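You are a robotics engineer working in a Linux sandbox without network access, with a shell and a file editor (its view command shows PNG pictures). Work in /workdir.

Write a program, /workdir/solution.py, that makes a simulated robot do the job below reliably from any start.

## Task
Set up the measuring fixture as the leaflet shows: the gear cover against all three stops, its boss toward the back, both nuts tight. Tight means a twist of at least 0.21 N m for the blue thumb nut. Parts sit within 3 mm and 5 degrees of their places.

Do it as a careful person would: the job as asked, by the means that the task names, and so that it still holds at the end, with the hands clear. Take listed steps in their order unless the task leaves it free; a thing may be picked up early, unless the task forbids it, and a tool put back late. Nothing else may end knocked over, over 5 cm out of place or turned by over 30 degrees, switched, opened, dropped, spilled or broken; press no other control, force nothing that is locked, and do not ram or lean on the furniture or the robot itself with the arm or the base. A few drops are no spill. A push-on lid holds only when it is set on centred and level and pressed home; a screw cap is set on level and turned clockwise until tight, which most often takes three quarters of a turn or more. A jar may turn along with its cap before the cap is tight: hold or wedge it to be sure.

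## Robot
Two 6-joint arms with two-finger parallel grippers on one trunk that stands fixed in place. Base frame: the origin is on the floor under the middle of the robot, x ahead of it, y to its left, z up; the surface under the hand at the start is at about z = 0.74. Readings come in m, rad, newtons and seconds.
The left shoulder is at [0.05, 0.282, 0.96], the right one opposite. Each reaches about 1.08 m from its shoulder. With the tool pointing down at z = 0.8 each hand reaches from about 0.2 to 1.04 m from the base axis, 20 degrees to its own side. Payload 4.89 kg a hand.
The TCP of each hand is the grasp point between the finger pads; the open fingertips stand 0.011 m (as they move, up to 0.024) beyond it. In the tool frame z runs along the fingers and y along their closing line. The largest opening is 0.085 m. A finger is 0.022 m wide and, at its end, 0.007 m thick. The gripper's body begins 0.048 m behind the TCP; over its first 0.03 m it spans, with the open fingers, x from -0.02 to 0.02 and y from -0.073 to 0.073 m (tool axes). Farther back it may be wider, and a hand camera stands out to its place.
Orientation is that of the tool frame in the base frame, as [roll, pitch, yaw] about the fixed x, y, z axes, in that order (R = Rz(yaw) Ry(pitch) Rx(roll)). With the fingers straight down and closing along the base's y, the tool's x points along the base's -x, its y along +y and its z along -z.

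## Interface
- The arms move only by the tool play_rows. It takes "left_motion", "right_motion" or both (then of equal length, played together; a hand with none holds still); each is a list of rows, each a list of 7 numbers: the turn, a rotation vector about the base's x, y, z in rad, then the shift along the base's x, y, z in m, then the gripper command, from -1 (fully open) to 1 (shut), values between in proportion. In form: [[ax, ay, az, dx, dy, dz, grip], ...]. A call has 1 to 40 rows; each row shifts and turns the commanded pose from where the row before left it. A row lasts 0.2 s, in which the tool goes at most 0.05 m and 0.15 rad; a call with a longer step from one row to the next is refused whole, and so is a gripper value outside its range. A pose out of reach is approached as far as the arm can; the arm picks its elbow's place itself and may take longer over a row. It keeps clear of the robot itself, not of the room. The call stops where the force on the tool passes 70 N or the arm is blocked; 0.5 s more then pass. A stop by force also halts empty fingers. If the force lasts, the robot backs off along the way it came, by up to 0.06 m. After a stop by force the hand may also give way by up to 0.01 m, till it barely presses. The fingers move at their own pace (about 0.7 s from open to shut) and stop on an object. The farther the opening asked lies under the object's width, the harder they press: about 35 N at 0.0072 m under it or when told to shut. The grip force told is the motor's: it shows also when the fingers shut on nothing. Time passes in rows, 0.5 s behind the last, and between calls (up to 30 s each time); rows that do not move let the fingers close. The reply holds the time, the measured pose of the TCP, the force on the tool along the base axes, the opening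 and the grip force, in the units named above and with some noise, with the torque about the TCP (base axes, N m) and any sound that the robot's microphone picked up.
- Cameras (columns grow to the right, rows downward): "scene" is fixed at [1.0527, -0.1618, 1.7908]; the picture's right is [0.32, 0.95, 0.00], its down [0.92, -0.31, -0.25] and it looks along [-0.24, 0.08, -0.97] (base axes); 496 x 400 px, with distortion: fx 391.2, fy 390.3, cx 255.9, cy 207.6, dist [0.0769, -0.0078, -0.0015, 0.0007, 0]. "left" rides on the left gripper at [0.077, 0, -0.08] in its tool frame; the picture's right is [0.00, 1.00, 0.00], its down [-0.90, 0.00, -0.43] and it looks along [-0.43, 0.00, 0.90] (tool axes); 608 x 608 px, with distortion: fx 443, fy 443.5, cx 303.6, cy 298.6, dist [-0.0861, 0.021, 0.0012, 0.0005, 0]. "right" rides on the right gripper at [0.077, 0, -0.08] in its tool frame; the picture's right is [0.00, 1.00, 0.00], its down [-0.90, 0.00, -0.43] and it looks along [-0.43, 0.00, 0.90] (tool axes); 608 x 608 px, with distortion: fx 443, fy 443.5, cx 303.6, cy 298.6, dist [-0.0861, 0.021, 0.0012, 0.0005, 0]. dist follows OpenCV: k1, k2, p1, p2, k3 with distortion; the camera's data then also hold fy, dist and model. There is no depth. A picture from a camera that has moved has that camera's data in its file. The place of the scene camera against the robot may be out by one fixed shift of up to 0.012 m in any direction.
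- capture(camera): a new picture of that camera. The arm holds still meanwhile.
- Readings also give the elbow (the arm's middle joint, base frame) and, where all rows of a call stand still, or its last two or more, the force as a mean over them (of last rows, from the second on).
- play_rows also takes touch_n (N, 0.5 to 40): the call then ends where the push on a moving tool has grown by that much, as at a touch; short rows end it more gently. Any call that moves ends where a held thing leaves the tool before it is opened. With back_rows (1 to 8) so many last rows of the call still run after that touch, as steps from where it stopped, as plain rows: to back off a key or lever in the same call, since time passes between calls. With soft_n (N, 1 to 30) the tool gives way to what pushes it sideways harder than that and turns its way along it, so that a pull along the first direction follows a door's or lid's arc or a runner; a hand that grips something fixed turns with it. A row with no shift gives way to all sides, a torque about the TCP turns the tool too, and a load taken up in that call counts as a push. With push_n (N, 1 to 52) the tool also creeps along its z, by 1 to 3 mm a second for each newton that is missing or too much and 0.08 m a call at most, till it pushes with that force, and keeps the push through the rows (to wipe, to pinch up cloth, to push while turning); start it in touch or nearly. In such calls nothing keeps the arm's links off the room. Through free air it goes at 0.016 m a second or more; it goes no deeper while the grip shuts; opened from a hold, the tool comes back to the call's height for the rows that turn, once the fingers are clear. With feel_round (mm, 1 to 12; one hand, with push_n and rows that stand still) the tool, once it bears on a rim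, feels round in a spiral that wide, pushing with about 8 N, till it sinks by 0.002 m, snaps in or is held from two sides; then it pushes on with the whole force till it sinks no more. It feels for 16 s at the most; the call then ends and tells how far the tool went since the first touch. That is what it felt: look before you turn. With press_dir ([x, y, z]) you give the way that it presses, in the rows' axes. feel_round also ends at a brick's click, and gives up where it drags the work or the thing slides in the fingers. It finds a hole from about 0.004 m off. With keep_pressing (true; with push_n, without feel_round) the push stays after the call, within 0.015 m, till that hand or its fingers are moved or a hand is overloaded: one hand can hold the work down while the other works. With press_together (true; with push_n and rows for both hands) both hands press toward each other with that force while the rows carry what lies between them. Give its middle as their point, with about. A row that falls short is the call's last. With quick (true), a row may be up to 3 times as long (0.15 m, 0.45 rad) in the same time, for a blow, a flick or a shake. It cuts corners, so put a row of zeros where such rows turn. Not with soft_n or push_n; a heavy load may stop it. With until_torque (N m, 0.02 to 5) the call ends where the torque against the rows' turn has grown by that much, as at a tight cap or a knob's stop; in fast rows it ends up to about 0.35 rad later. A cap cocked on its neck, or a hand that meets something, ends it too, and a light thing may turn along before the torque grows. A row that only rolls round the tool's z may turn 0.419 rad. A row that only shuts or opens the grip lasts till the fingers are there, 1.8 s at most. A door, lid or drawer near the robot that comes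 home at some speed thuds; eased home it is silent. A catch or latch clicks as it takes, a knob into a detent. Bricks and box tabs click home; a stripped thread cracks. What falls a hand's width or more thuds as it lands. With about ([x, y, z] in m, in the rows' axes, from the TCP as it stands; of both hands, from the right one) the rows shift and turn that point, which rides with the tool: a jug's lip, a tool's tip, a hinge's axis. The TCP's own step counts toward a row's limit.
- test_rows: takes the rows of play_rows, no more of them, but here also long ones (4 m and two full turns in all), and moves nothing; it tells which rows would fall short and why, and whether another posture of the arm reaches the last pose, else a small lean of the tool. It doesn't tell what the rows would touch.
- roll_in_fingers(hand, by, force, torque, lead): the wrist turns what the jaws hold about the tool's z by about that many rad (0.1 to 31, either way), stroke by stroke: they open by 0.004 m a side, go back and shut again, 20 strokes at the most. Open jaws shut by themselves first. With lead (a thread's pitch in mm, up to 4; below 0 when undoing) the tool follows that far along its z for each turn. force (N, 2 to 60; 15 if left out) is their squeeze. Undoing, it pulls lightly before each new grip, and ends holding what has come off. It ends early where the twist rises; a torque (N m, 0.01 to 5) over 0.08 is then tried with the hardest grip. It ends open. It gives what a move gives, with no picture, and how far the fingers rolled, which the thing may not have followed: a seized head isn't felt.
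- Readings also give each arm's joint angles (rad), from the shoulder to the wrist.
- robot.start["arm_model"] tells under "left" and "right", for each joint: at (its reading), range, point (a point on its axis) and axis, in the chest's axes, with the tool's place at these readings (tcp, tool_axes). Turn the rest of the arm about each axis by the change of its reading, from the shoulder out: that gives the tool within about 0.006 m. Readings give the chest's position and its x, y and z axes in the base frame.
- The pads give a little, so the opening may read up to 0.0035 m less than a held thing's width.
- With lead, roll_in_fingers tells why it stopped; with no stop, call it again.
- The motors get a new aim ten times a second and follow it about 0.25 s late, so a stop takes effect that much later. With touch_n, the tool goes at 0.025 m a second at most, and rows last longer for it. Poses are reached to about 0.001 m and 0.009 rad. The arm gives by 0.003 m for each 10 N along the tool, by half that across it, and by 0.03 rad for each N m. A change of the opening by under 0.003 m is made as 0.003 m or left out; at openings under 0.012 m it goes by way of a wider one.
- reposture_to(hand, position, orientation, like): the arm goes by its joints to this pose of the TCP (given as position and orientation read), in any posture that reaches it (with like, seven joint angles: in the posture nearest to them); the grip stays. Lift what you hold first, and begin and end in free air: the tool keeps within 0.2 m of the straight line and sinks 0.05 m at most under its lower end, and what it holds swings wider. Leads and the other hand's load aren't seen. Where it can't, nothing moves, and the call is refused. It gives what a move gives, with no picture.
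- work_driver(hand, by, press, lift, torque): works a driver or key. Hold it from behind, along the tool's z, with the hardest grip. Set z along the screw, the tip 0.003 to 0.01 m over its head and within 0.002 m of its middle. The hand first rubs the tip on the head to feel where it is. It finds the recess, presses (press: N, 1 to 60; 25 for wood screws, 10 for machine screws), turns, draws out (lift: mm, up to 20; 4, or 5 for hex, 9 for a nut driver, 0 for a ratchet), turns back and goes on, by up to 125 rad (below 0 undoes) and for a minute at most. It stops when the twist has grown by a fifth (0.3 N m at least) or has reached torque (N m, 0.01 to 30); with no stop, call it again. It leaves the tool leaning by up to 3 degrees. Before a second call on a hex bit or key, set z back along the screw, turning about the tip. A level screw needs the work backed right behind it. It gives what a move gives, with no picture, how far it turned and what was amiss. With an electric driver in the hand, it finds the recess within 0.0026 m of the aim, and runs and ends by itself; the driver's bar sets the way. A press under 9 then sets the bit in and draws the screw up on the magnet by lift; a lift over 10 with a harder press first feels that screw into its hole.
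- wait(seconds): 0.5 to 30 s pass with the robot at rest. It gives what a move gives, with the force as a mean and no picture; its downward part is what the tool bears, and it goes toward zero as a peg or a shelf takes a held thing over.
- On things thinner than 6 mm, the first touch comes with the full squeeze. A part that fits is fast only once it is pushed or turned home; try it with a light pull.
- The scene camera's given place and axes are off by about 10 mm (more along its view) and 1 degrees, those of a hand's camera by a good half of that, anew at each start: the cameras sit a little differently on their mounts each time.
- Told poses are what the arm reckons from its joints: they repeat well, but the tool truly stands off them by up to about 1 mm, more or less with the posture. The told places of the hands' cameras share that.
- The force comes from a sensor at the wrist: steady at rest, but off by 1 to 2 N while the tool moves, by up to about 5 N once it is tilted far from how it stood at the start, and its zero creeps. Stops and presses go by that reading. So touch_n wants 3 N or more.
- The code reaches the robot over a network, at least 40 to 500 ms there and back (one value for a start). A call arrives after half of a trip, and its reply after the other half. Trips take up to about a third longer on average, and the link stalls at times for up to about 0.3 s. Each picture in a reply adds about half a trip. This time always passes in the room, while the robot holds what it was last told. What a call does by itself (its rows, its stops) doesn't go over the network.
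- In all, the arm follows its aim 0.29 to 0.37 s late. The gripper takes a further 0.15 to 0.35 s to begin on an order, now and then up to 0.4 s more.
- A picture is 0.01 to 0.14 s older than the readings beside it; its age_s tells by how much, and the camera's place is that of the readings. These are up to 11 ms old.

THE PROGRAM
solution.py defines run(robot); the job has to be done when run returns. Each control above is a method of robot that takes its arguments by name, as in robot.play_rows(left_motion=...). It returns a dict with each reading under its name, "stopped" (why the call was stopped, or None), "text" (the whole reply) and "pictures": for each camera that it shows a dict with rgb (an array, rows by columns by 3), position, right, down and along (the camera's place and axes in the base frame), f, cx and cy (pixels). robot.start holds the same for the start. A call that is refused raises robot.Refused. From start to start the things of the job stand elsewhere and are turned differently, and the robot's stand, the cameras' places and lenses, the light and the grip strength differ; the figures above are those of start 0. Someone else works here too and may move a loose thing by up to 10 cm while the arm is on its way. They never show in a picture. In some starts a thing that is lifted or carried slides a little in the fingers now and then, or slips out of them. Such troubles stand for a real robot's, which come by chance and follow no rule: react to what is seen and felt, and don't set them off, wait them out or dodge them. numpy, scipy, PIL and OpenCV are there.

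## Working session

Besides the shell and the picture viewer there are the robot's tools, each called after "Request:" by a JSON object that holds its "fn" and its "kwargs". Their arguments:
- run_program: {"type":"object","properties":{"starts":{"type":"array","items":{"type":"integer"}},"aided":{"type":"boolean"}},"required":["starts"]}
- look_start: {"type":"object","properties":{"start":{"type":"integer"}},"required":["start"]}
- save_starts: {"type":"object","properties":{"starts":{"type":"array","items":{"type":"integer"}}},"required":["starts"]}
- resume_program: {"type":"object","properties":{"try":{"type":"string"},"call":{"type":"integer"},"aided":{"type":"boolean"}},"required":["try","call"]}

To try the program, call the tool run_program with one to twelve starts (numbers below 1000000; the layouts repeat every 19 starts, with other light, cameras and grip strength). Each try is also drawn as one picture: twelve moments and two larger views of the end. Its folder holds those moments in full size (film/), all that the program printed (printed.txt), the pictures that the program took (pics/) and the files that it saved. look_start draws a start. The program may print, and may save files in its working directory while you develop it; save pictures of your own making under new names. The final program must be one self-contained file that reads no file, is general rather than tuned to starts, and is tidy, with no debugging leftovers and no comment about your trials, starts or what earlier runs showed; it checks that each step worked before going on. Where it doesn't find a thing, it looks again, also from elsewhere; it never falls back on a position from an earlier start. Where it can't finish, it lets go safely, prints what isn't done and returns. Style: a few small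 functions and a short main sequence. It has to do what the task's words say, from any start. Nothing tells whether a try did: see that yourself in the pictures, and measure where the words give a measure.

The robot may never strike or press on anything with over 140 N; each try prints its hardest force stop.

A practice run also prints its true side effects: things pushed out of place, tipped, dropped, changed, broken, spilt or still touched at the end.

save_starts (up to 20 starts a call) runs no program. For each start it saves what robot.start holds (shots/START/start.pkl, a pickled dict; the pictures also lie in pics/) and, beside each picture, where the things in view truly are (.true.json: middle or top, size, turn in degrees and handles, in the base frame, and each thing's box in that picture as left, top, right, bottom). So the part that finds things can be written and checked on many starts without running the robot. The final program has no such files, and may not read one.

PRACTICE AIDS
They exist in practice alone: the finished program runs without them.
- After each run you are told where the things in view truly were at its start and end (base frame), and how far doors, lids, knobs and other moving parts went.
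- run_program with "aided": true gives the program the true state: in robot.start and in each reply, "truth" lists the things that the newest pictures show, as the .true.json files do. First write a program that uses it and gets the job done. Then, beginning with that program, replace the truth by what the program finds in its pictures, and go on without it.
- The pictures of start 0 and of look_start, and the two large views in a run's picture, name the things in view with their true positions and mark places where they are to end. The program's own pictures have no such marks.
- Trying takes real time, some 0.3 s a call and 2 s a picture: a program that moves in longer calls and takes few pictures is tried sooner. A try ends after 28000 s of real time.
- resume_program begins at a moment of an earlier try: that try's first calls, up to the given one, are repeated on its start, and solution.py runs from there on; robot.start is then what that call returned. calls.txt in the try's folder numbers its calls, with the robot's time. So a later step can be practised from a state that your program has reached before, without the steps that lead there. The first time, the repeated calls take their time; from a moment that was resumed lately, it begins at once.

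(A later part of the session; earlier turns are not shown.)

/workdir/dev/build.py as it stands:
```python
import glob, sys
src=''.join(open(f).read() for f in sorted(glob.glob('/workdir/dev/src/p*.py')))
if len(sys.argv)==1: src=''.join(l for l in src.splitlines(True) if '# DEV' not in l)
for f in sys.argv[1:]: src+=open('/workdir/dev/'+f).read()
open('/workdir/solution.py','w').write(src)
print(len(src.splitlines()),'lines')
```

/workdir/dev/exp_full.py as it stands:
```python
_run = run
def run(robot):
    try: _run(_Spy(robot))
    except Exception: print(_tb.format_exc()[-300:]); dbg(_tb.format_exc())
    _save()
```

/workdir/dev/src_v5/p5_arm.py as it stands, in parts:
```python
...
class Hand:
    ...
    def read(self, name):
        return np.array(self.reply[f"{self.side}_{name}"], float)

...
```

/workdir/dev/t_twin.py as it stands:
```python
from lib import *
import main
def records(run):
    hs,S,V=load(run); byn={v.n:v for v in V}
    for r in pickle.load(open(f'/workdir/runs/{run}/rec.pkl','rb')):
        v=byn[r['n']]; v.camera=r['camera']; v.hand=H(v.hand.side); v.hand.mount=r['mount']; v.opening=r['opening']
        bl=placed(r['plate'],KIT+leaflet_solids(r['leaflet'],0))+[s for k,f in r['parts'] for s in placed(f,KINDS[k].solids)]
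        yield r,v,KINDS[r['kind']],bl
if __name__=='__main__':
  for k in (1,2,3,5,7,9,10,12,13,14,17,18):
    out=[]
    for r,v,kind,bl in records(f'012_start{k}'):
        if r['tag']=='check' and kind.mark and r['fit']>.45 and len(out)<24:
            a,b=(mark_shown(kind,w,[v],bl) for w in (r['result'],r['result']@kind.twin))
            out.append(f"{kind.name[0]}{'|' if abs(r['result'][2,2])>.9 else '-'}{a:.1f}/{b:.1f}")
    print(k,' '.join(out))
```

View /workdir/dev/a.png

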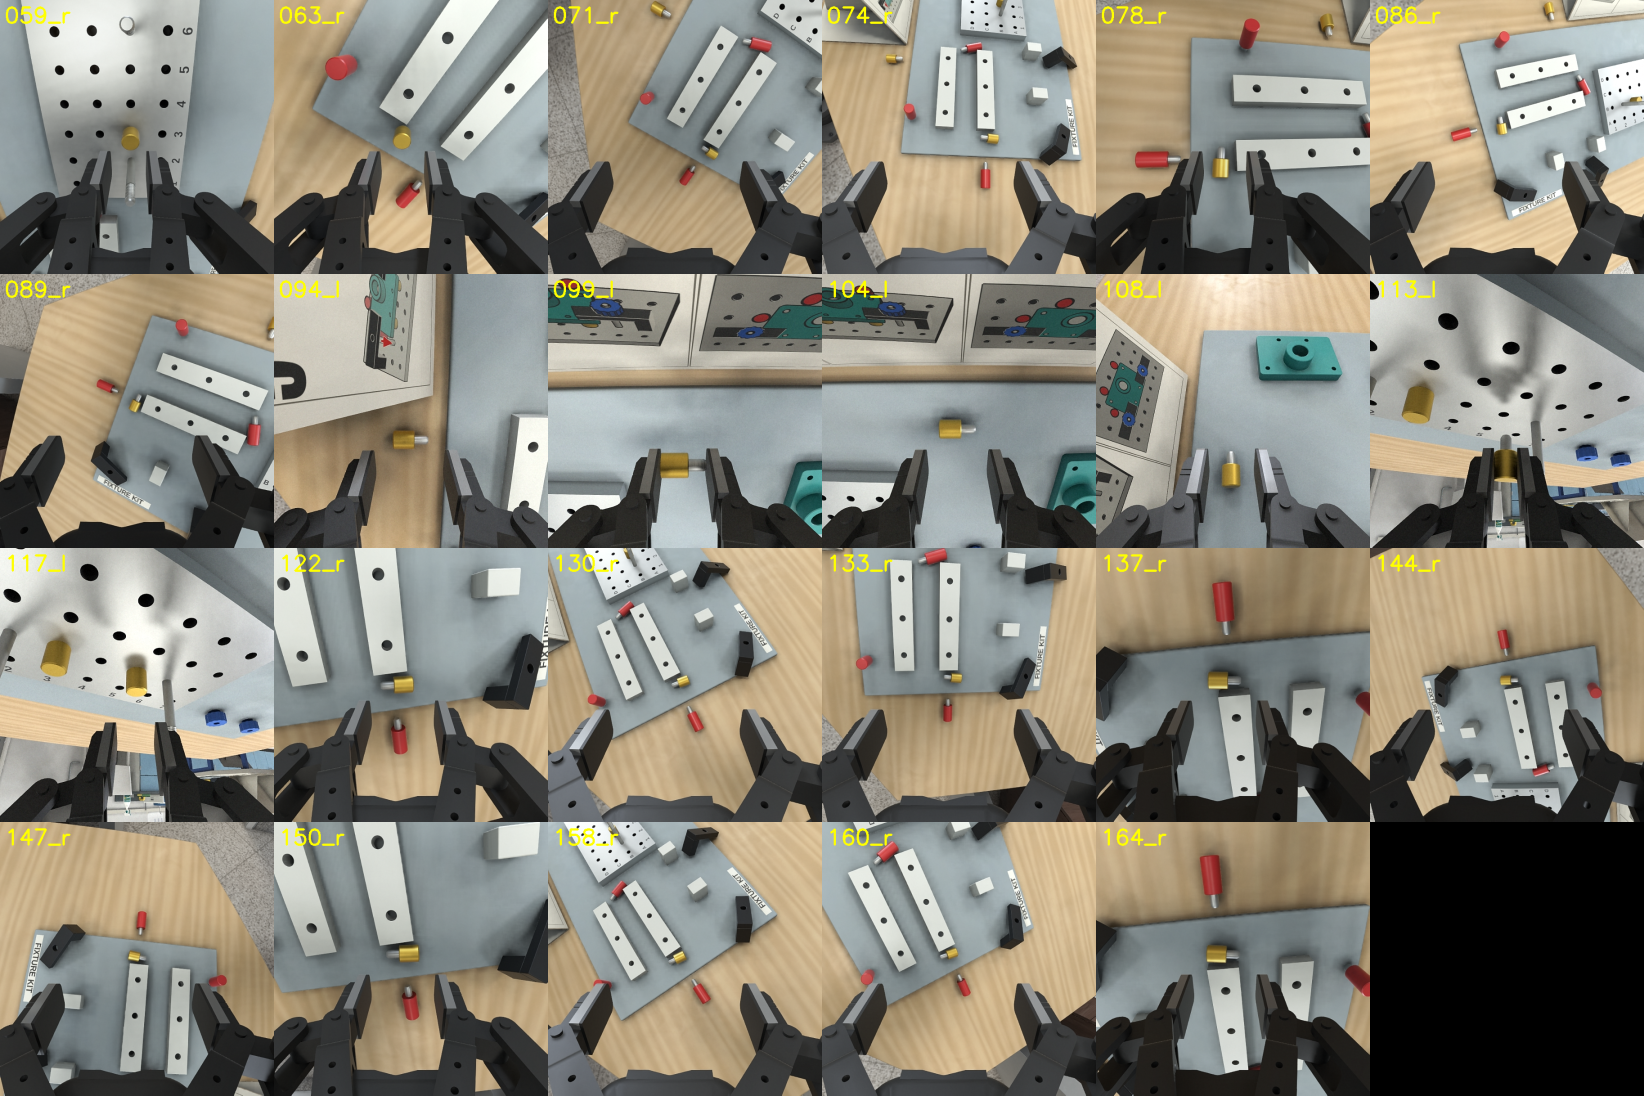

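View /workdir/dev/b.png

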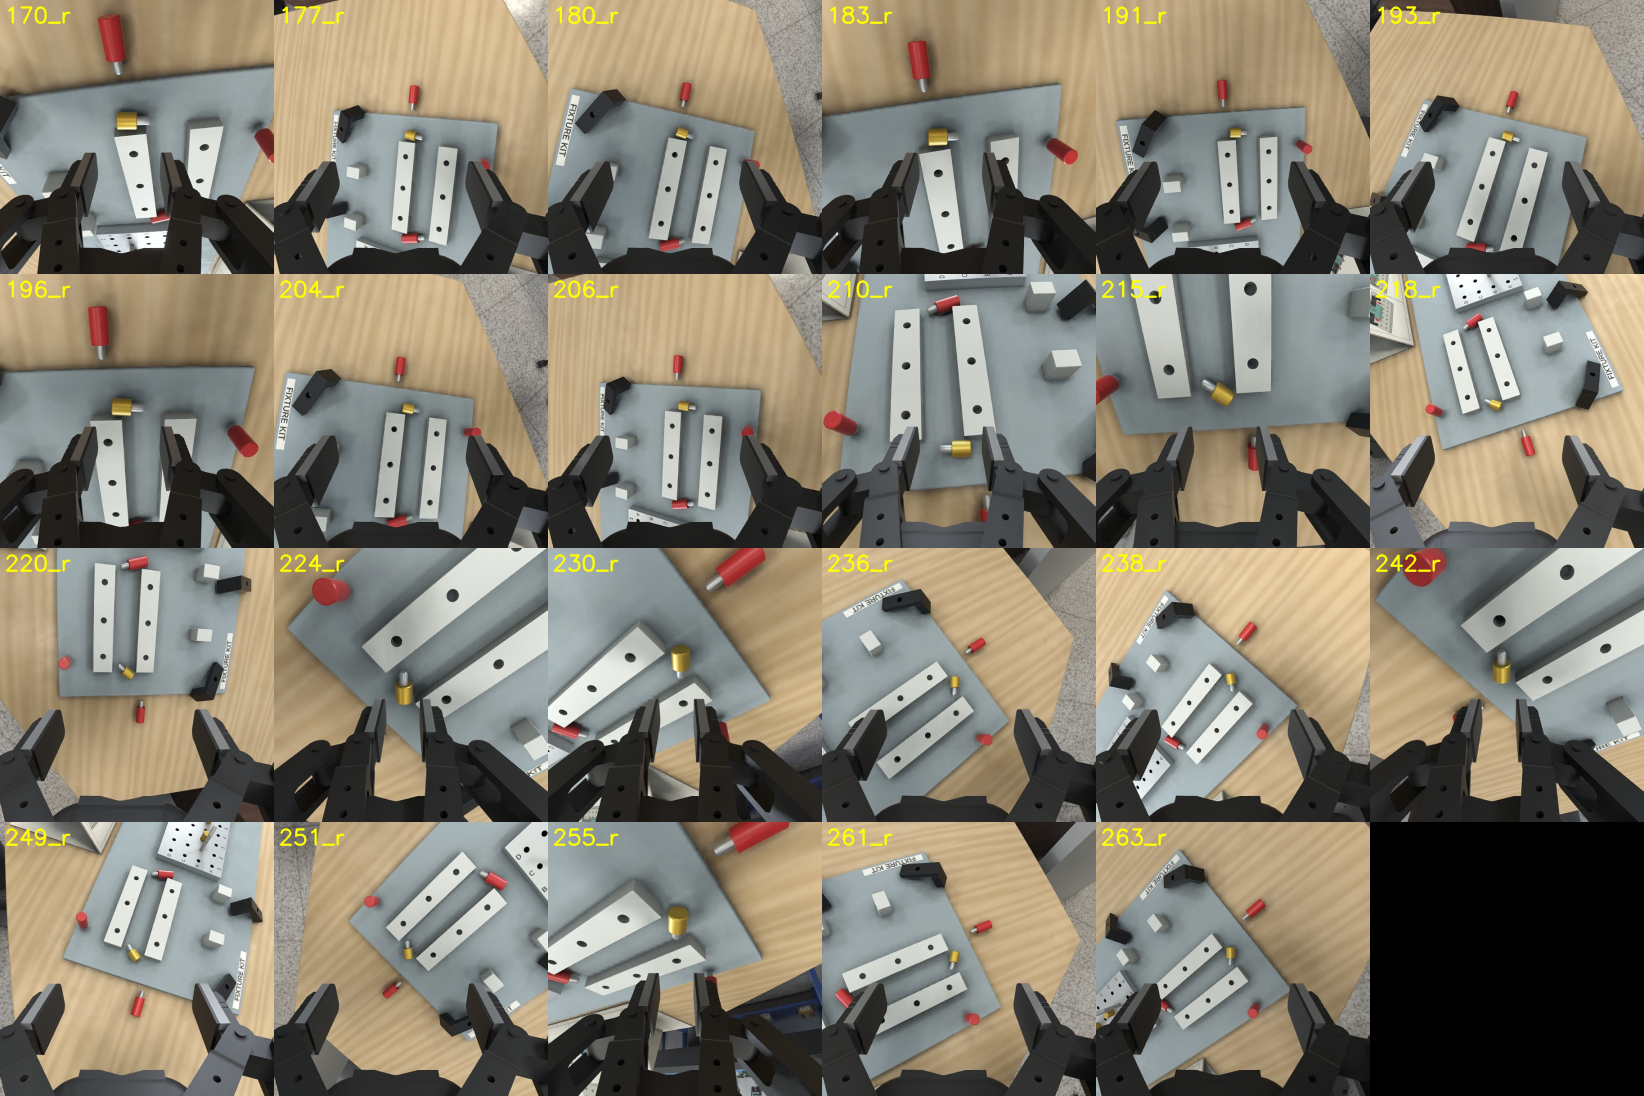

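```bash
cd /workdir && python3 dev/build.py hooks.py exp_full.py && cat dev/t_rec.py
```

```text
1642 lines
from t_twin import *
tiles=[]
for spec in sys.argv[1:]:
    run,ns=spec.split(':'); ns=[int(n) for n in ns.split(',')]
    for r,v,kind,bl in records(run):
        if r['n'] in ns:
            im=draw(v,[Part(kind,r['result'])]); g=draw(v,[Part(kind,r['guess'])],(0,0,255))
            m=(g!=v.rgb[...,::-1].astype(np.uint8)).any(2); im[m]=g[m]
            im=im[230:480,204:404].copy(); cv2.putText(im,f"{run[-2:]} {r['n']} {r['tag']}",(3,14),0,.5,(0,255,0),1); tiles.append(im)
mont(tiles,6,'a.png',1)
```

Request:
{"fn": "run_program", "kwargs": {"starts": [62], "aided": true}}

```text
start 62: the program ran to its end; ended at 1054 s after 518 calls; force stops 0; side effects: none; picture: runs/020_start62/film.png
truly, at the start (base frame, m): short rest peg middle [0.712, -0.365, 0.763], turned -149.0 degrees; short rest peg middle [0.593, -0.219, 0.748], turned -90.0 degrees; short rest peg middle [0.805, -0.33, 0.763], turned 115.0 degrees; tall stop peg middle [0.766, -0.431, 0.748], turned -1.0 degrees; tall stop peg middle [0.639, -0.338, 0.769], turned -25.0 degrees; tall stop peg middle [0.739, -0.188, 0.756], turned -71.0 degrees; gear cover middle [0.744, 0.262, 0.762], turned -180.0 degrees; strap clamp middle [0.89, -0.373, 0.756], turned 54.0 degrees; strap clamp middle [0.927, -0.197, 0.753], turned 11.0 degrees; blue thumb nut middle [0.855, 0.15, 0.756], turned 90.0 degrees; blue thumb nut middle [0.855, 0.23, 0.756], turned 90.0 degrees; fixture leaflet middle [0.515, 0.03, 0.873], turned 90.0 degrees; grid plate middle [0.785, -0.04, 0.786], turned 90.0 degrees; fixture kit board middle [0.785, -0.04, 0.759], turned 90.0 degrees
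truly, at the end (base frame, m): short rest peg middle [0.8, -0.01, 0.767], turned -164.0 degrees; short rest peg middle [0.77, -0.04, 0.767], turned 165.0 degrees; short rest peg middle [0.8, -0.07, 0.767], turned -159.0 degrees; tall stop peg middle [0.74, -0.07, 0.773], turned -101.0 degrees; tall stop peg middle [0.77, -0.1, 0.773], turned -11.0 degrees; tall stop peg middle [0.732, -0.185, 0.756], turned -66.0 degrees; gear cover middle [0.744, 0.262, 0.762], turned -180.0 degrees; strap clamp middle [0.89, -0.373, 0.756], turned 54.0 degrees; strap clamp middle [0.927, -0.197, 0.753], turned 11.0 degrees; blue thumb nut middle [0.855, 0.15, 0.756], turned 90.0 degrees; blue thumb nut middle [0.855, 0.23, 0.756], turned 90.0 degrees
Setback: the fingers did not get hold of a rest peg.
Setback: the fingers did not get hold of a rest peg.
Setback: the fingers did not get hold of a rest peg.
Setback: the fingers did not get hold of a rest peg.
Setback: the fingers did not get hold of a rest peg.
Setback: the fingers did not get hold of a rest peg.
Setback: the fingers did not get hold of a rest peg.
Setback: the fingers did not get hold of a rest peg.
Setback: the fingers did not get hold of a stop peg.
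Setback: the fingers did not get hold of a stop peg.
Setback: the fingers did not get hold of a stop peg.
Setback: the fingers did not get hold of a stop peg.
Setback: the fingers did not get hold of a stop peg.
Setback: the fingers did not get hold of a stop peg.
Setback: the fingers did not get hold of a stop peg.
Setback: the fingers did not get hold of a stop peg.
Setback: the fingers did not get hold of a stop peg.
Setback: the fingers did not get hold of a stop peg.
Setback: the fingers did not get hold of a stop peg.
Setback: the fingers did not get hold of a stop peg.
Setback: the fingers did not get hold of a stop peg.
Setback: the fingers did not get hold of a stop peg.
Setback: the fingers did not get hold of a stop peg.
Setback: the fingers did not get hold of a stop peg.
Setback: the fingers did not get hold of a stop peg.
Setback: the fingers did not get hold of a stop peg.
Setback: the fingers did not get hold of a stop peg.
Setback: the fingers did not get hold of a stop peg.
Setback: no stop peg could be brought to D5.
Not finished: no stop peg could be brought to D5. Not done: stop peg at D5, gear cover at the rests, strap clamp at B2, strap clamp at B6, thumb nut at B6, thumb nut at B2.
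```

```bash
cd /workdir; python3 - <<'E'
L=open('runs/020_start62/trace.txt').read().splitlines()
for l in L[:200]:
    if 'capture' in l: continue
    print(l[:190].replace('the commanded pose is now the measured one',''))
E
```

```text
#1 t=2.4 r 8  p [ 560.  -530.1 1119.7] F [-0.3, 0.1, 0.1] [-0.03, -0.05, 0.0] w 85.3  
#2 t=5.3 l 10  p [ 559.7  530.7 1119.9] F [0.0, -0.1, 0.3] [0.02, 0.0, 0.02] w 85.3  
#4 t=10.7 r 13  p [724.2 -29.2 999. ] F [0.4, -0.7, 1.1] [0.13, 0.06, 0.0] w 85.3  
#6 t=14.4 r 13  p [761.6 -68.1 891.9] F [1.1, 0.6, 0.7] [-0.1, 0.19, 0.0] w 85.3  
#8 t=17.3 r 9  p [795.7 -20.6 893.3] F [0.7, 0.0, 0.4] [0.0, 0.1, 0.0] w 85.3  
#10 t=21.7 r 16  p [741.   18.3 884.4] F [3.1, 0.3, 1.2] [0.05, 0.4, -0.23] w 85.3  
#12 t=24.3 r 7  p [ 676.2 -190.1 1000. ] F [1.9, 0.0, 0.9] [0.06, 0.23, -0.16] w 85.3  
#14 t=27.1 r 9  p [ 692.8 -325.4 1017.7] F [-0.5, 0.0, 0.2] [0.0, -0.07, 0.02] w 85.3  
#16 t=29.1 r 5  p [ 854.4 -323.3 1017.7] F [-0.5, -0.4, 0.3] [0.06, -0.05, 0.01] w 85.3  
#18 t=31.9 r 9  p [ 838.8 -194.3 1000. ] F [2.5, -0.2, 0.9] [0.09, 0.28, -0.2] w 85.3  
#20 t=36.5 r 18  p [ 559.7 -529.6 1126.8] F [0.1, 0.4, -0.1] [-0.05, 0.02, 0.0] w 85.3  
#21 t=40.1 l 14  p [ 710.9  -31.3 1005.7] F [0.0, -0.2, 0.3] [0.0, 0.05, 0.03] w 85.3  
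#23 t=44.7 l 16  p [ 753.3 -100.7  886.6] F [0.0, -0.6, -0.4] [0.02, 0.04, 0.11] w 85.3  
#25 t=47.5 l 8  p [797.3 -27.6 907.3] F [-0.4, -0.3, -0.1] [0.06, -0.05, 0.02] w 85.3  
#27 t=51.2 l 13  p [734.8 -50.4 889.1] F [0.2, -0.5, -0.5] [0.05, 0.05, 0.07] w 85.3  
#29 t=53.6 l 6  p [738.6 133.8 991.7] F [0.7, -1.0, -0.7] [0.08, 0.09, 0.13] w 85.3  
#31 t=56.5 l 9  p [ 754.4  264.4 1011.3] F [0.4, -0.7, 0.2] [0.09, 0.04, 0.03] w 85.3  
found rest peg [  20.54 -290.14    4.34] [-0.  0.  1.] 0.86 5 -0.7
found rest peg [ -72.43 -325.04    4.64] [-0.  0.  1.] 0.84 4 -0.4
found rest peg [-197.93 -179.36  -16.57] [-1.   -0.01  0.  ] 0.81 2 -0.6
found stop peg [-145.44 -298.24   11.09] [ 0. -0.  1.] 0.95 4 0.1
found stop peg [ -40.5  -146.04   -8.08] [ 0.95  0.31 -0.  ] 0.95 10 -0.1
found stop peg [ -18.44 -396.65  -16.27] [-0.01 -1.    0.  ] 0.92 4 -0.3
found gear cover [-41.34 301.67  -2.48] [0. 0. 1.] 0.96 2 -0.5
found strap clamp [ 106.01 -333.24   -7.85] [0.28 0.39 0.88] 0.85 4 -0.4
found strap clamp [ 142.09 -156.72  -11.78] [0.57 0.12 0.81] 0.91 6 -0.7
found thumb nut [ 69.4  270.06  -6.96] [-0.  0.  1.] 0.91 5 0.5
found thumb nut [ 69.62 190.13  -7.1 ] [ 0. -0.  1.] 0.92 5 0.4
PLAN rest peg right 3.0 16 30 [ 0. -0. -1.] [ 15.06 -29.97   0.  ]
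#33 t=70.5 r 1  p [ 559.8 -529.2 1126.9] F [0.0, -0.2, 0.4] [0.03, -0.01, 0.02] w 30.0  
#34 t=73.5 l 11  p [ 560.7  530.8 1119.4] F [0.0, -0.6, 0.3] [0.12, 0.0, 0.01] w 85.3  
#35 t=76.5 r 11  p [ 804.6 -329.6  838.5] F [-0.3, 0.0, 0.3] [-0.01, -0.05, 0.03] w 30.0  
check rest peg 0.84 1 [-1.76  0.57 -0.15] [-0.02 -0.18 -0.1 ]
#37 t=79.8 r 11 {'touch_n': 6} p [ 800.9 -330.2  795.1] F [-0.3, 0.3, 0.4] [-0.05, -0.06, 0.02] w 30.0  
#38 t=81.4 r 1  p [ 800.9 -330.2  795.2] F [-0.6, 0.1, 0.4] [-0.02, -0.08, 0.03] w 16.0  
#39 t=85.8 r 18  p [797.6 -70.2 829.3] F [0.0, 0.3, -0.2] [-0.04, -0.01, 0.02] w 16.0  
held rest peg [0.8  0.2  0.18] [-0.03 -0.12 -0.  ]
#41 t=89.2 r 11 {'touch_n': 6} p [800.3 -72.6 798.9] F [-0.3, 0.3, 1.1] [-0.03, -0.06, 0.03] w 16.0 stopped in row 11 (right hand): the force on the tool changed by as much as was asked; the
lowered 1.3
#42 t=90.6 r 1  p [800.3 -72.6 798.9] F [-0.2, 0.2, 0.3] [-0.02, -0.03, 0.03] w 24.4  
#43 t=92.2 r 4  p [800.3 -72.7 844.1] F [-0.3, 0.3, 0.2] [-0.04, -0.05, 0.0] w 24.4  
check rest peg 0.89 1 [ 0.2   0.15 -0.01] [-0.01 -0.06 -0.3 ]
PLAN rest peg right 3.0 16 30 [ 0. -0. -1.] [14.94 30.03  0.  ]
#45 t=94.1 r 1  p [800.3 -72.7 843.8] F [-0.4, 0.1, 0.0] [-0.01, -0.05, 0.02] w 30.4  
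#46 t=99.8 r 24  p [ 712.9 -368.6  838.8] F [-0.1, -0.3, 0.2] [0.04, -0.02, 0.02] w 30.4  
check rest peg 0.92 1 [-1.43  0.92 -0.1 ] [-0.07 -0.04  0.01]
#48 t=103.1 r 11 {'touch_n': 6} p [ 709.7 -361.3  794. ] F [0.0, 0.2, 0.3] [-0.01, 0.0, 0.02] w 30.4  
#49 t=104.5 r 1  p [ 709.7 -361.3  794. ] F [-0.2, -0.2, 0.5] [0.02, 0.0, 0.03] w 16.0  
#50 t=108.1 r 14  p [798.2  -6.6 828.7] F [-0.5, 0.3, 0.1] [-0.03, -0.07, 0.03] w 16.0  
held rest peg [ 0.44 -0.06 -0.03] [-0.01  0.11  0.  ]
#52 t=110.9 r 10 {'touch_n': 6} p [798.9  -5.7 807. ] F [-0.2, 0.2, -0.2] [-0.02, -0.06, 0.01] w 16.0 stopped in row 9 (right hand): the force on the tool changed by as much as was asked; th
lowered 9.5
#53 t=117.1 r 3 {'push_n': 8, 'feel_round': 4, 'press_dir': [0, 0, -1]} p [798.   -6.5 797.7] F [0.8, 0.7, 0.8] [-0.02, 0.02, 0.03] w 16.0 stopped in row 3 (right hand): it sank and bears ag
felt [-0.45 -0.57  0.19]
held rest peg [-0.09 -0.14 -0.04] [-0.01  0.03 -0.  ]
after feeling 0.3 [-0.2  -0.12  0.32] [-0.02 -0.01  1.  ]
#55 t=118.8 r 1  p [798.   -6.5 797.7] F [0.1, 0.5, 0.4] [-0.07, 0.02, 0.03] w 24.4  
#56 t=120.4 r 4  p [797.9  -6.4 842.2] F [-0.2, 0.3, 0.3] [-0.04, -0.02, 0.01] w 24.4  
check rest peg 0.93 1 [-0.15 -0.15  0.01] [ 0.07 -0.09  0.07]
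PLAN rest peg right 25.4 30 44 [-0.    0.26 -0.97] [-119.85  -89.23   -8.  ]
#58 t=125.2 r 1  p [797.9  -6.4 842.1] F [-0.1, 0.4, 0.1] [-0.06, -0.03, 0.01] w 44.4  
#59 t=130.6 r 23  p [ 591.3 -217.5  820.5] F [0.1, 1.1, -0.3] [-0.14, 0.01, 0.04] w 44.4  
check rest peg 0.93 1 [-0.01  0.58 -0.08] [-0.   -0.    0.19]
#61 t=134.0 r 12 {'touch_n': 6} p [ 594.3 -227.8  775.4] F [0.1, 0.8, -0.1] [-0.1, 0.02, 0.04] w 44.4  
#62 t=135.6 r 1  p [ 594.3 -227.8  775.4] F [-0.3, 0.6, 0.2] [-0.05, -0.02, 0.04] w 18.1  
#63 t=137.2 r 1  p [ 593.8 -227.2  775.6] F [-0.2, 0.6, -0.4] [-0.06, -0.03, 0.03] w 44.4  
#64 t=138.8 r 4  p [ 593.6 -227.3  820. ] F [-0.3, 0.7, -0.5] [-0.07, -0.05, 0.0] w 44.4  
MISHAP the fingers did not get hold of a rest peg
#65 t=140.6 r 5  p [ 562.4 -250.2  969.4] F [0.3, 0.1, 0.2] [-0.03, 0.05, 0.02] w 44.4  
#66 t=142.2 r 1  p [ 562.5 -250.3  969.3] F [0.4, 0.1, 0.6] [-0.01, 0.07, 0.03] w 85.3  
#68 t=144.8 r 8  p [ 567.7 -126.9  950.3] F [2.6, 0.0, 1.3] [0.1, 0.29, -0.21] w 85.3  
found rest peg [-190.07 -178.03  -16.89] [-0.99 -0.04 -0.1 ] 0.86 2 -1.6
PLAN rest peg right 25.6 16 30 [-0.33  0.01 -0.94] [-119.85  -71.23   -8.  ]
#70 t=150.0 r 1  p [ 567.7 -127.   950.4] F [2.8, 0.3, 1.3] [0.07, 0.32, -0.23] w 30.0  
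#71 t=154.4 r 18  p [ 603.8 -215.4  823. ] F [-0.7, -0.1, 0.2] [0.02, -0.12, 0.02] w 30.0  
check rest peg 0.94 1 [-1.9   0.73 -0.08] [ 0.01 -0.04  0.06]
#73 t=157.6 r 11 {'touch_n': 6} p [ 601.1 -217.5  777.5] F [-0.8, -0.1, -0.4] [0.02, -0.1, 0.02] w 30.0  
#74 t=159.4 r 1  p [ 601.9 -217.6  780. ] F [-0.2, -0.5, 6.4] [0.05, -0.18, 0.0] w 0.0  
#75 t=161.2 r 1  p [ 601.9 -217.6  780.2] F [-1.1, -0.2, -0.1] [0.04, -0.16, -0.01] w 30.0  
#76 t=162.8 r 4  p [ 600.3 -217.8  822.5] F [-0.8, -0.4, -0.9] [0.05, -0.08, -0.02] w 30.0  
MISHAP the fingers did not get hold of a rest peg
#77 t=164.8 r 6  p [ 579.3 -283.6  966.3] F [-0.5, 0.9, -1.2] [-0.05, -0.05, 0.01] w 30.0  
#78 t=166.4 r 1  p [ 579.5 -284.6  966.2] F [-0.7, 0.8, -1.4] [-0.03, -0.06, 0.0] w 85.3  
#80 t=169.6 r 11  p [ 629.3 -153.2  955.2] F [-0.4, -0.8, -0.1] [0.09, -0.06, -0.01] w 85.3  
found rest peg [-192.01 -174.2   -16.12] [-1.   -0.05  0.  ] 0.84 2 -0.1
PLAN rest peg right 27.7 16 30 [-0.26 -0.01 -0.97] [-120.31  168.77   -8.  ]
#82 t=174.8 r 1  p [ 629.3 -153.2  955.2] F [-0.2, -0.8, 0.0] [0.1, -0.05, -0.02] w 29.5  
#83 t=176.8 r 6  p [ 603.9 -212.   821. ] F [-0.9, 0.2, 0.1] [-0.01, -0.13, 0.03] w 29.5  
check rest peg 0.89 1 [-0.62  0.45 -0.08] [ 0.01 -0.01  0.9 ]
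#85 t=180.0 r 11 {'touch_n': 6} p [ 600.7 -212.7  775.3] F [-0.9, 0.0, -0.1] [0.01, -0.13, 0.05] w 29.5  
#86 t=181.6 r 1  p [ 601.5 -212.5  779.3] F [0.1, 0.3, 8.8] [0.0, -0.1, 0.01] w 0.0  
#87 t=183.4 r 1  p [ 601.6 -212.5  779.6] F [-1.1, -0.1, 0.0] [0.02, -0.16, 0.02] w 30.0  
#88 t=185.1 r 4  p [ 601.  -212.7  820.7] F [-0.9, -0.4, -0.4] [0.07, -0.11, 0.0] w 30.0  
MISHAP the fingers did not get hold of a rest peg
#89 t=187.0 r 6  p [ 641.4 -156.   953.7] F [-0.5, -0.4, -0.1] [0.05, -0.08, 0.01] w 30.0  
#90 t=188.8 r 1  p [ 641.5 -156.7  953.7] F [-0.5, -0.3, -0.1] [0.03, -0.06, 0.01] w 85.3  
#92 t=191.8 r 10  p [ 568.4 -267.   969.9] F [-0.5, 0.6, -0.8] [-0.04, -0.05, 0.02] w 85.3  
found rest peg [-192.18 -180.27  -15.79] [-1.   -0.06  0.  ] 0.79 2 0.2
PLAN rest peg right 27.6 16 30 [-0.26 -0.02 -0.97] [-120.31  168.77   -8.  ]
#94 t=197.4 r 1  p [ 568.3 -267.1  970.1] F [-0.7, 0.4, -0.7] [0.0, -0.08, 0.0] w 30.0  
#95 t=199.2 r 5  p [ 600.6 -221.   820.9] F [-1.1, -0.5, 0.0] [0.07, -0.16, 0.01] w 30.0  
check rest peg 0.96 1 [-0.85  0.69 -0.08] [0.01 0.02 0.15]
#97 t=202.5 r 11 {'touch_n': 6} p [ 601.2 -219.3  776.2] F [-1.1, -0.3, 0.2] [0.04, -0.17, 0.02] w 30.0  
#98 t=204.0 r 1  p [ 602.2 -219.2  779. ] F [-0.1, -0.5, 7.5] [0.05, -0.12, 0.01] w 0.0  
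#99 t=205.8 r 1  p [ 602.3 -219.3  778.6] F [-0.9, -0.4, -0.3] [0.05, -0.12, 0.01] w 30.0  
#100 t=207.4 r 4  p [ 601.2 -219.4  821. ] F [-0.7, -0.4, -0.4] [0.04, -0.08, 0.0] w 30.0  
MISHAP the fingers did not get hold of a rest peg
#101 t=209.8 r 8  p [ 595.4 -141.7  960.5] F [0.5, -0.8, 0.2] [0.1, 0.05, -0.05] w 30.0  
#102 t=211.6 r 1  p [ 595.3 -141.7  960.5] F [0.1, -0.9, -0.1] [0.1, 0.01, -0.03] w 85.3  
#104 t=215.0 r 12  p [ 612.  -284.9  960.6] F [-1.1, 0.9, -1.3] [-0.04, -0.07, 0.03] w 85.3  
found rest peg [-192.39 -182.34  -17.22] [-1.  0. -0.] 0.77 2 -1.2
PLAN rest peg right 27.2 16 30 [-0.5   0.   -0.87] [-119.85  -71.23   -8.  ]
#106 t=220.1 r 1  p [ 611.9 -284.7  960.5] F [-1.0, 1.0, -1.3] [-0.05, -0.05, 0.03] w 30.0  
#107 t=221.8 r 5  p [ 593.9 -223.7  820.4] F [-1.1, -0.6, -0.6] [0.08, -0.11, -0.02] w 30.0  
check rest peg 0.9 1 [-1.16  1.08 -0.07] [ 0.01 -0.09  1.1 ]
#109 t=225.1 r 11 {'touch_n': 6} p [ 595.5 -221.2  776. ] F [-0.9, -0.3, -1.0] [0.05, -0.06, 0.0] w 30.0  
#110 t=226.9 r 1  p [ 597.3 -221.2  781.2] F [-1.1, -0.7, 12.9] [-0.02, -0.11, 0.02] w 0.0  
#111 t=228.9 r 1  p [ 597.4 -221.5  781.4] F [-1.4, -0.1, -0.8] [0.01, -0.12, 0.01] w 30.0  
#112 t=230.5 r 4  p [ 594.9 -221.7  820.9] F [-1.1, -0.2, -1.0] [0.03, -0.07, 0.01] w 30.0  
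MISHAP the fingers did not get hold of a rest peg
#113 t=232.6 r 6  p [ 641.5 -163.4  953.7] F [-0.5, -0.7, -0.5] [0.05, -0.03, 0.0] w 30.0  
#114 t=234.3 r 1  p [ 641.5 -163.5  953.6] F [-0.3, -0.7, -0.3] [0.07, -0.03, -0.02] w 85.3  
#116 t=237.4 r 10  p [ 569.3 -274.   970.4] F [-0.7, 0.5, -0.8] [-0.03, -0.08, 0.01] w 85.3  
found rest peg [-192.59 -182.87  -15.9 ] [-1.   -0.01  0.  ] 0.81 2 0.1
PLAN rest peg right 29.8 16 30 [-0.26 -0.   -0.97] [-120.31  168.77   -8.  ]
#118 t=243.3 r 1  p [ 569.3 -273.8  970.3] F [-0.4, 0.4, -0.8] [-0.01, -0.04, 0.01] w 30.4  
#119 t=245.1 r 5  p [ 594.4 -224.   820.3] F [-1.0, -0.8, -0.1] [0.1, -0.15, 0.0] w 30.4  
check rest peg 0.98 1 [-1.03  0.66 -0.07] [0.01 0.03 0.51]
#121 t=248.1 r 10 {'touch_n': 6} p [ 594.7 -222.4  775.9] F [-1.0, -0.2, 0.1] [0.03, -0.14, 0.01] w 30.4  
#122 t=249.7 r 1  p [ 595.5 -222.1  780.6] F [-1.6, -1.2, 11.3] [0.06, -0.14, -0.01] w 0.0  
#123 t=251.7 r 1  p [ 595.4 -222.2  780.3] F [-1.1, -0.2, -0.7] [0.02, -0.13, 0.01] w 30.0  
#124 t=253.3 r 4  p [ 594.3 -222.7  820.5] F [-0.7, -0.6, -0.5] [0.08, -0.1, -0.02] w 30.0  
MISHAP the fingers did not get hold of a rest peg
#125 t=255.1 r 5  p [ 549.8 -182.   973.7] F [-0.1, -0.6, 0.1] [0.09, -0.04, 0.01] w 30.0  
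#126 t=256.9 r 1  p [ 549.9 -182.   973.6] F [-0.2, -0.9, -0.2] [0.11, -0.04, 0.0] w 85.3  
#128 t=259.7 r 9  p [ 652.7 -259.9  950.6] F [-1.7, 0.4, -1.4] [0.01, -0.12, 0.0] w 85.3  
found rest peg [-192.1  -178.54  -16.85] [-1.    0.02  0.  ] 0.72 2 -0.8
PLAN rest peg left 28.2 16 30 [-0.26  0.   -0.97] [-119.85  -89.23   -8.  ]
#130 t=264.7 l 1  p [ 560.3  530.7 1119.8] F [0.4, 0.8, 0.3] [-0.1, 0.07, 0.01] w 30.0  
#131 t=267.3 r 9  p [ 561.1 -531.5 1128.2] F [-0.3, -0.3, -0.1] [0.02, -0.05, 0.02] w 85.3  
#132 t=272.3 l 21  p [ 590.7 -218.1  812.2] F [0.3, 0.9, 1.3] [-0.11, -0.02, 0.04] w 30.0  
check rest peg 0.98 1 [ 0.06 -0.9  -0.03] [0.   0.02 1.32]
#134 t=275.3 l 10 {'touch_n': 6} p [ 591.1 -218.2  769.1] F [0.2, 0.4, 1.9] [-0.02, -0.06, 0.02] w 30.0  
#135 t=276.9 l 1  p [ 591.1 -218.2  769.1] F [-0.1, 0.6, 1.3] [-0.08, -0.05, 0.04] w 16.0  
#136 t=281.7 l 19  p [ 665.4 -117.3  807. ] F [0.5, 0.3, 0.0] [-0.1, 0.1, 0.06] w 16.0  
held rest peg [ 0.54 -0.7   0.19] [ 0.   -0.04 -0.01]
#138 t=284.7 l 10 {'touch_n': 6} p [ 664.4 -118.5  777.1] F [-0.9, 1.6, 4.6] [-0.1, 0.04, 0.04] w 16.0  
lowered 0.8
#139 t=286.5 l 1  p [ 664.4 -118.5  777. ] F [0.0, 0.6, 0.7] [-0.15, 0.02, 0.04] w 24.8  
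#140 t=288.1 l 4  p [ 664.  -118.2  819.3] F [0.5, 0.3, -0.4] [-0.04, 0.1, 0.02] w 24.8  
check rest peg 0.98 1 [-0.05 -0.57 -0.04] [0.02 0.   0.42]
#142 t=292.5 l 17  p [ 560.2  529.9 1120.9] F [-0.1, 0.5, 0.4] [-0.07, 0.02, -0.01] w 24.8  
#143 t=295.1 r 9  p [ 547.6 -237.6  975.7] F [-0.3, -0.7, 0.3] [0.09, -0.05, 0.03] w 85.3  
#145 t=297.8 r 8  p [ 636.9 -162.   950.2] F [0.2, -0.9, 0.2] [0.1, 0.0, -0.04] w 85.3  
PLAN rest peg right 12.8 16 30 [ 0.01 -0.82 -0.57] [-15.    -0.03   0.  ]
```

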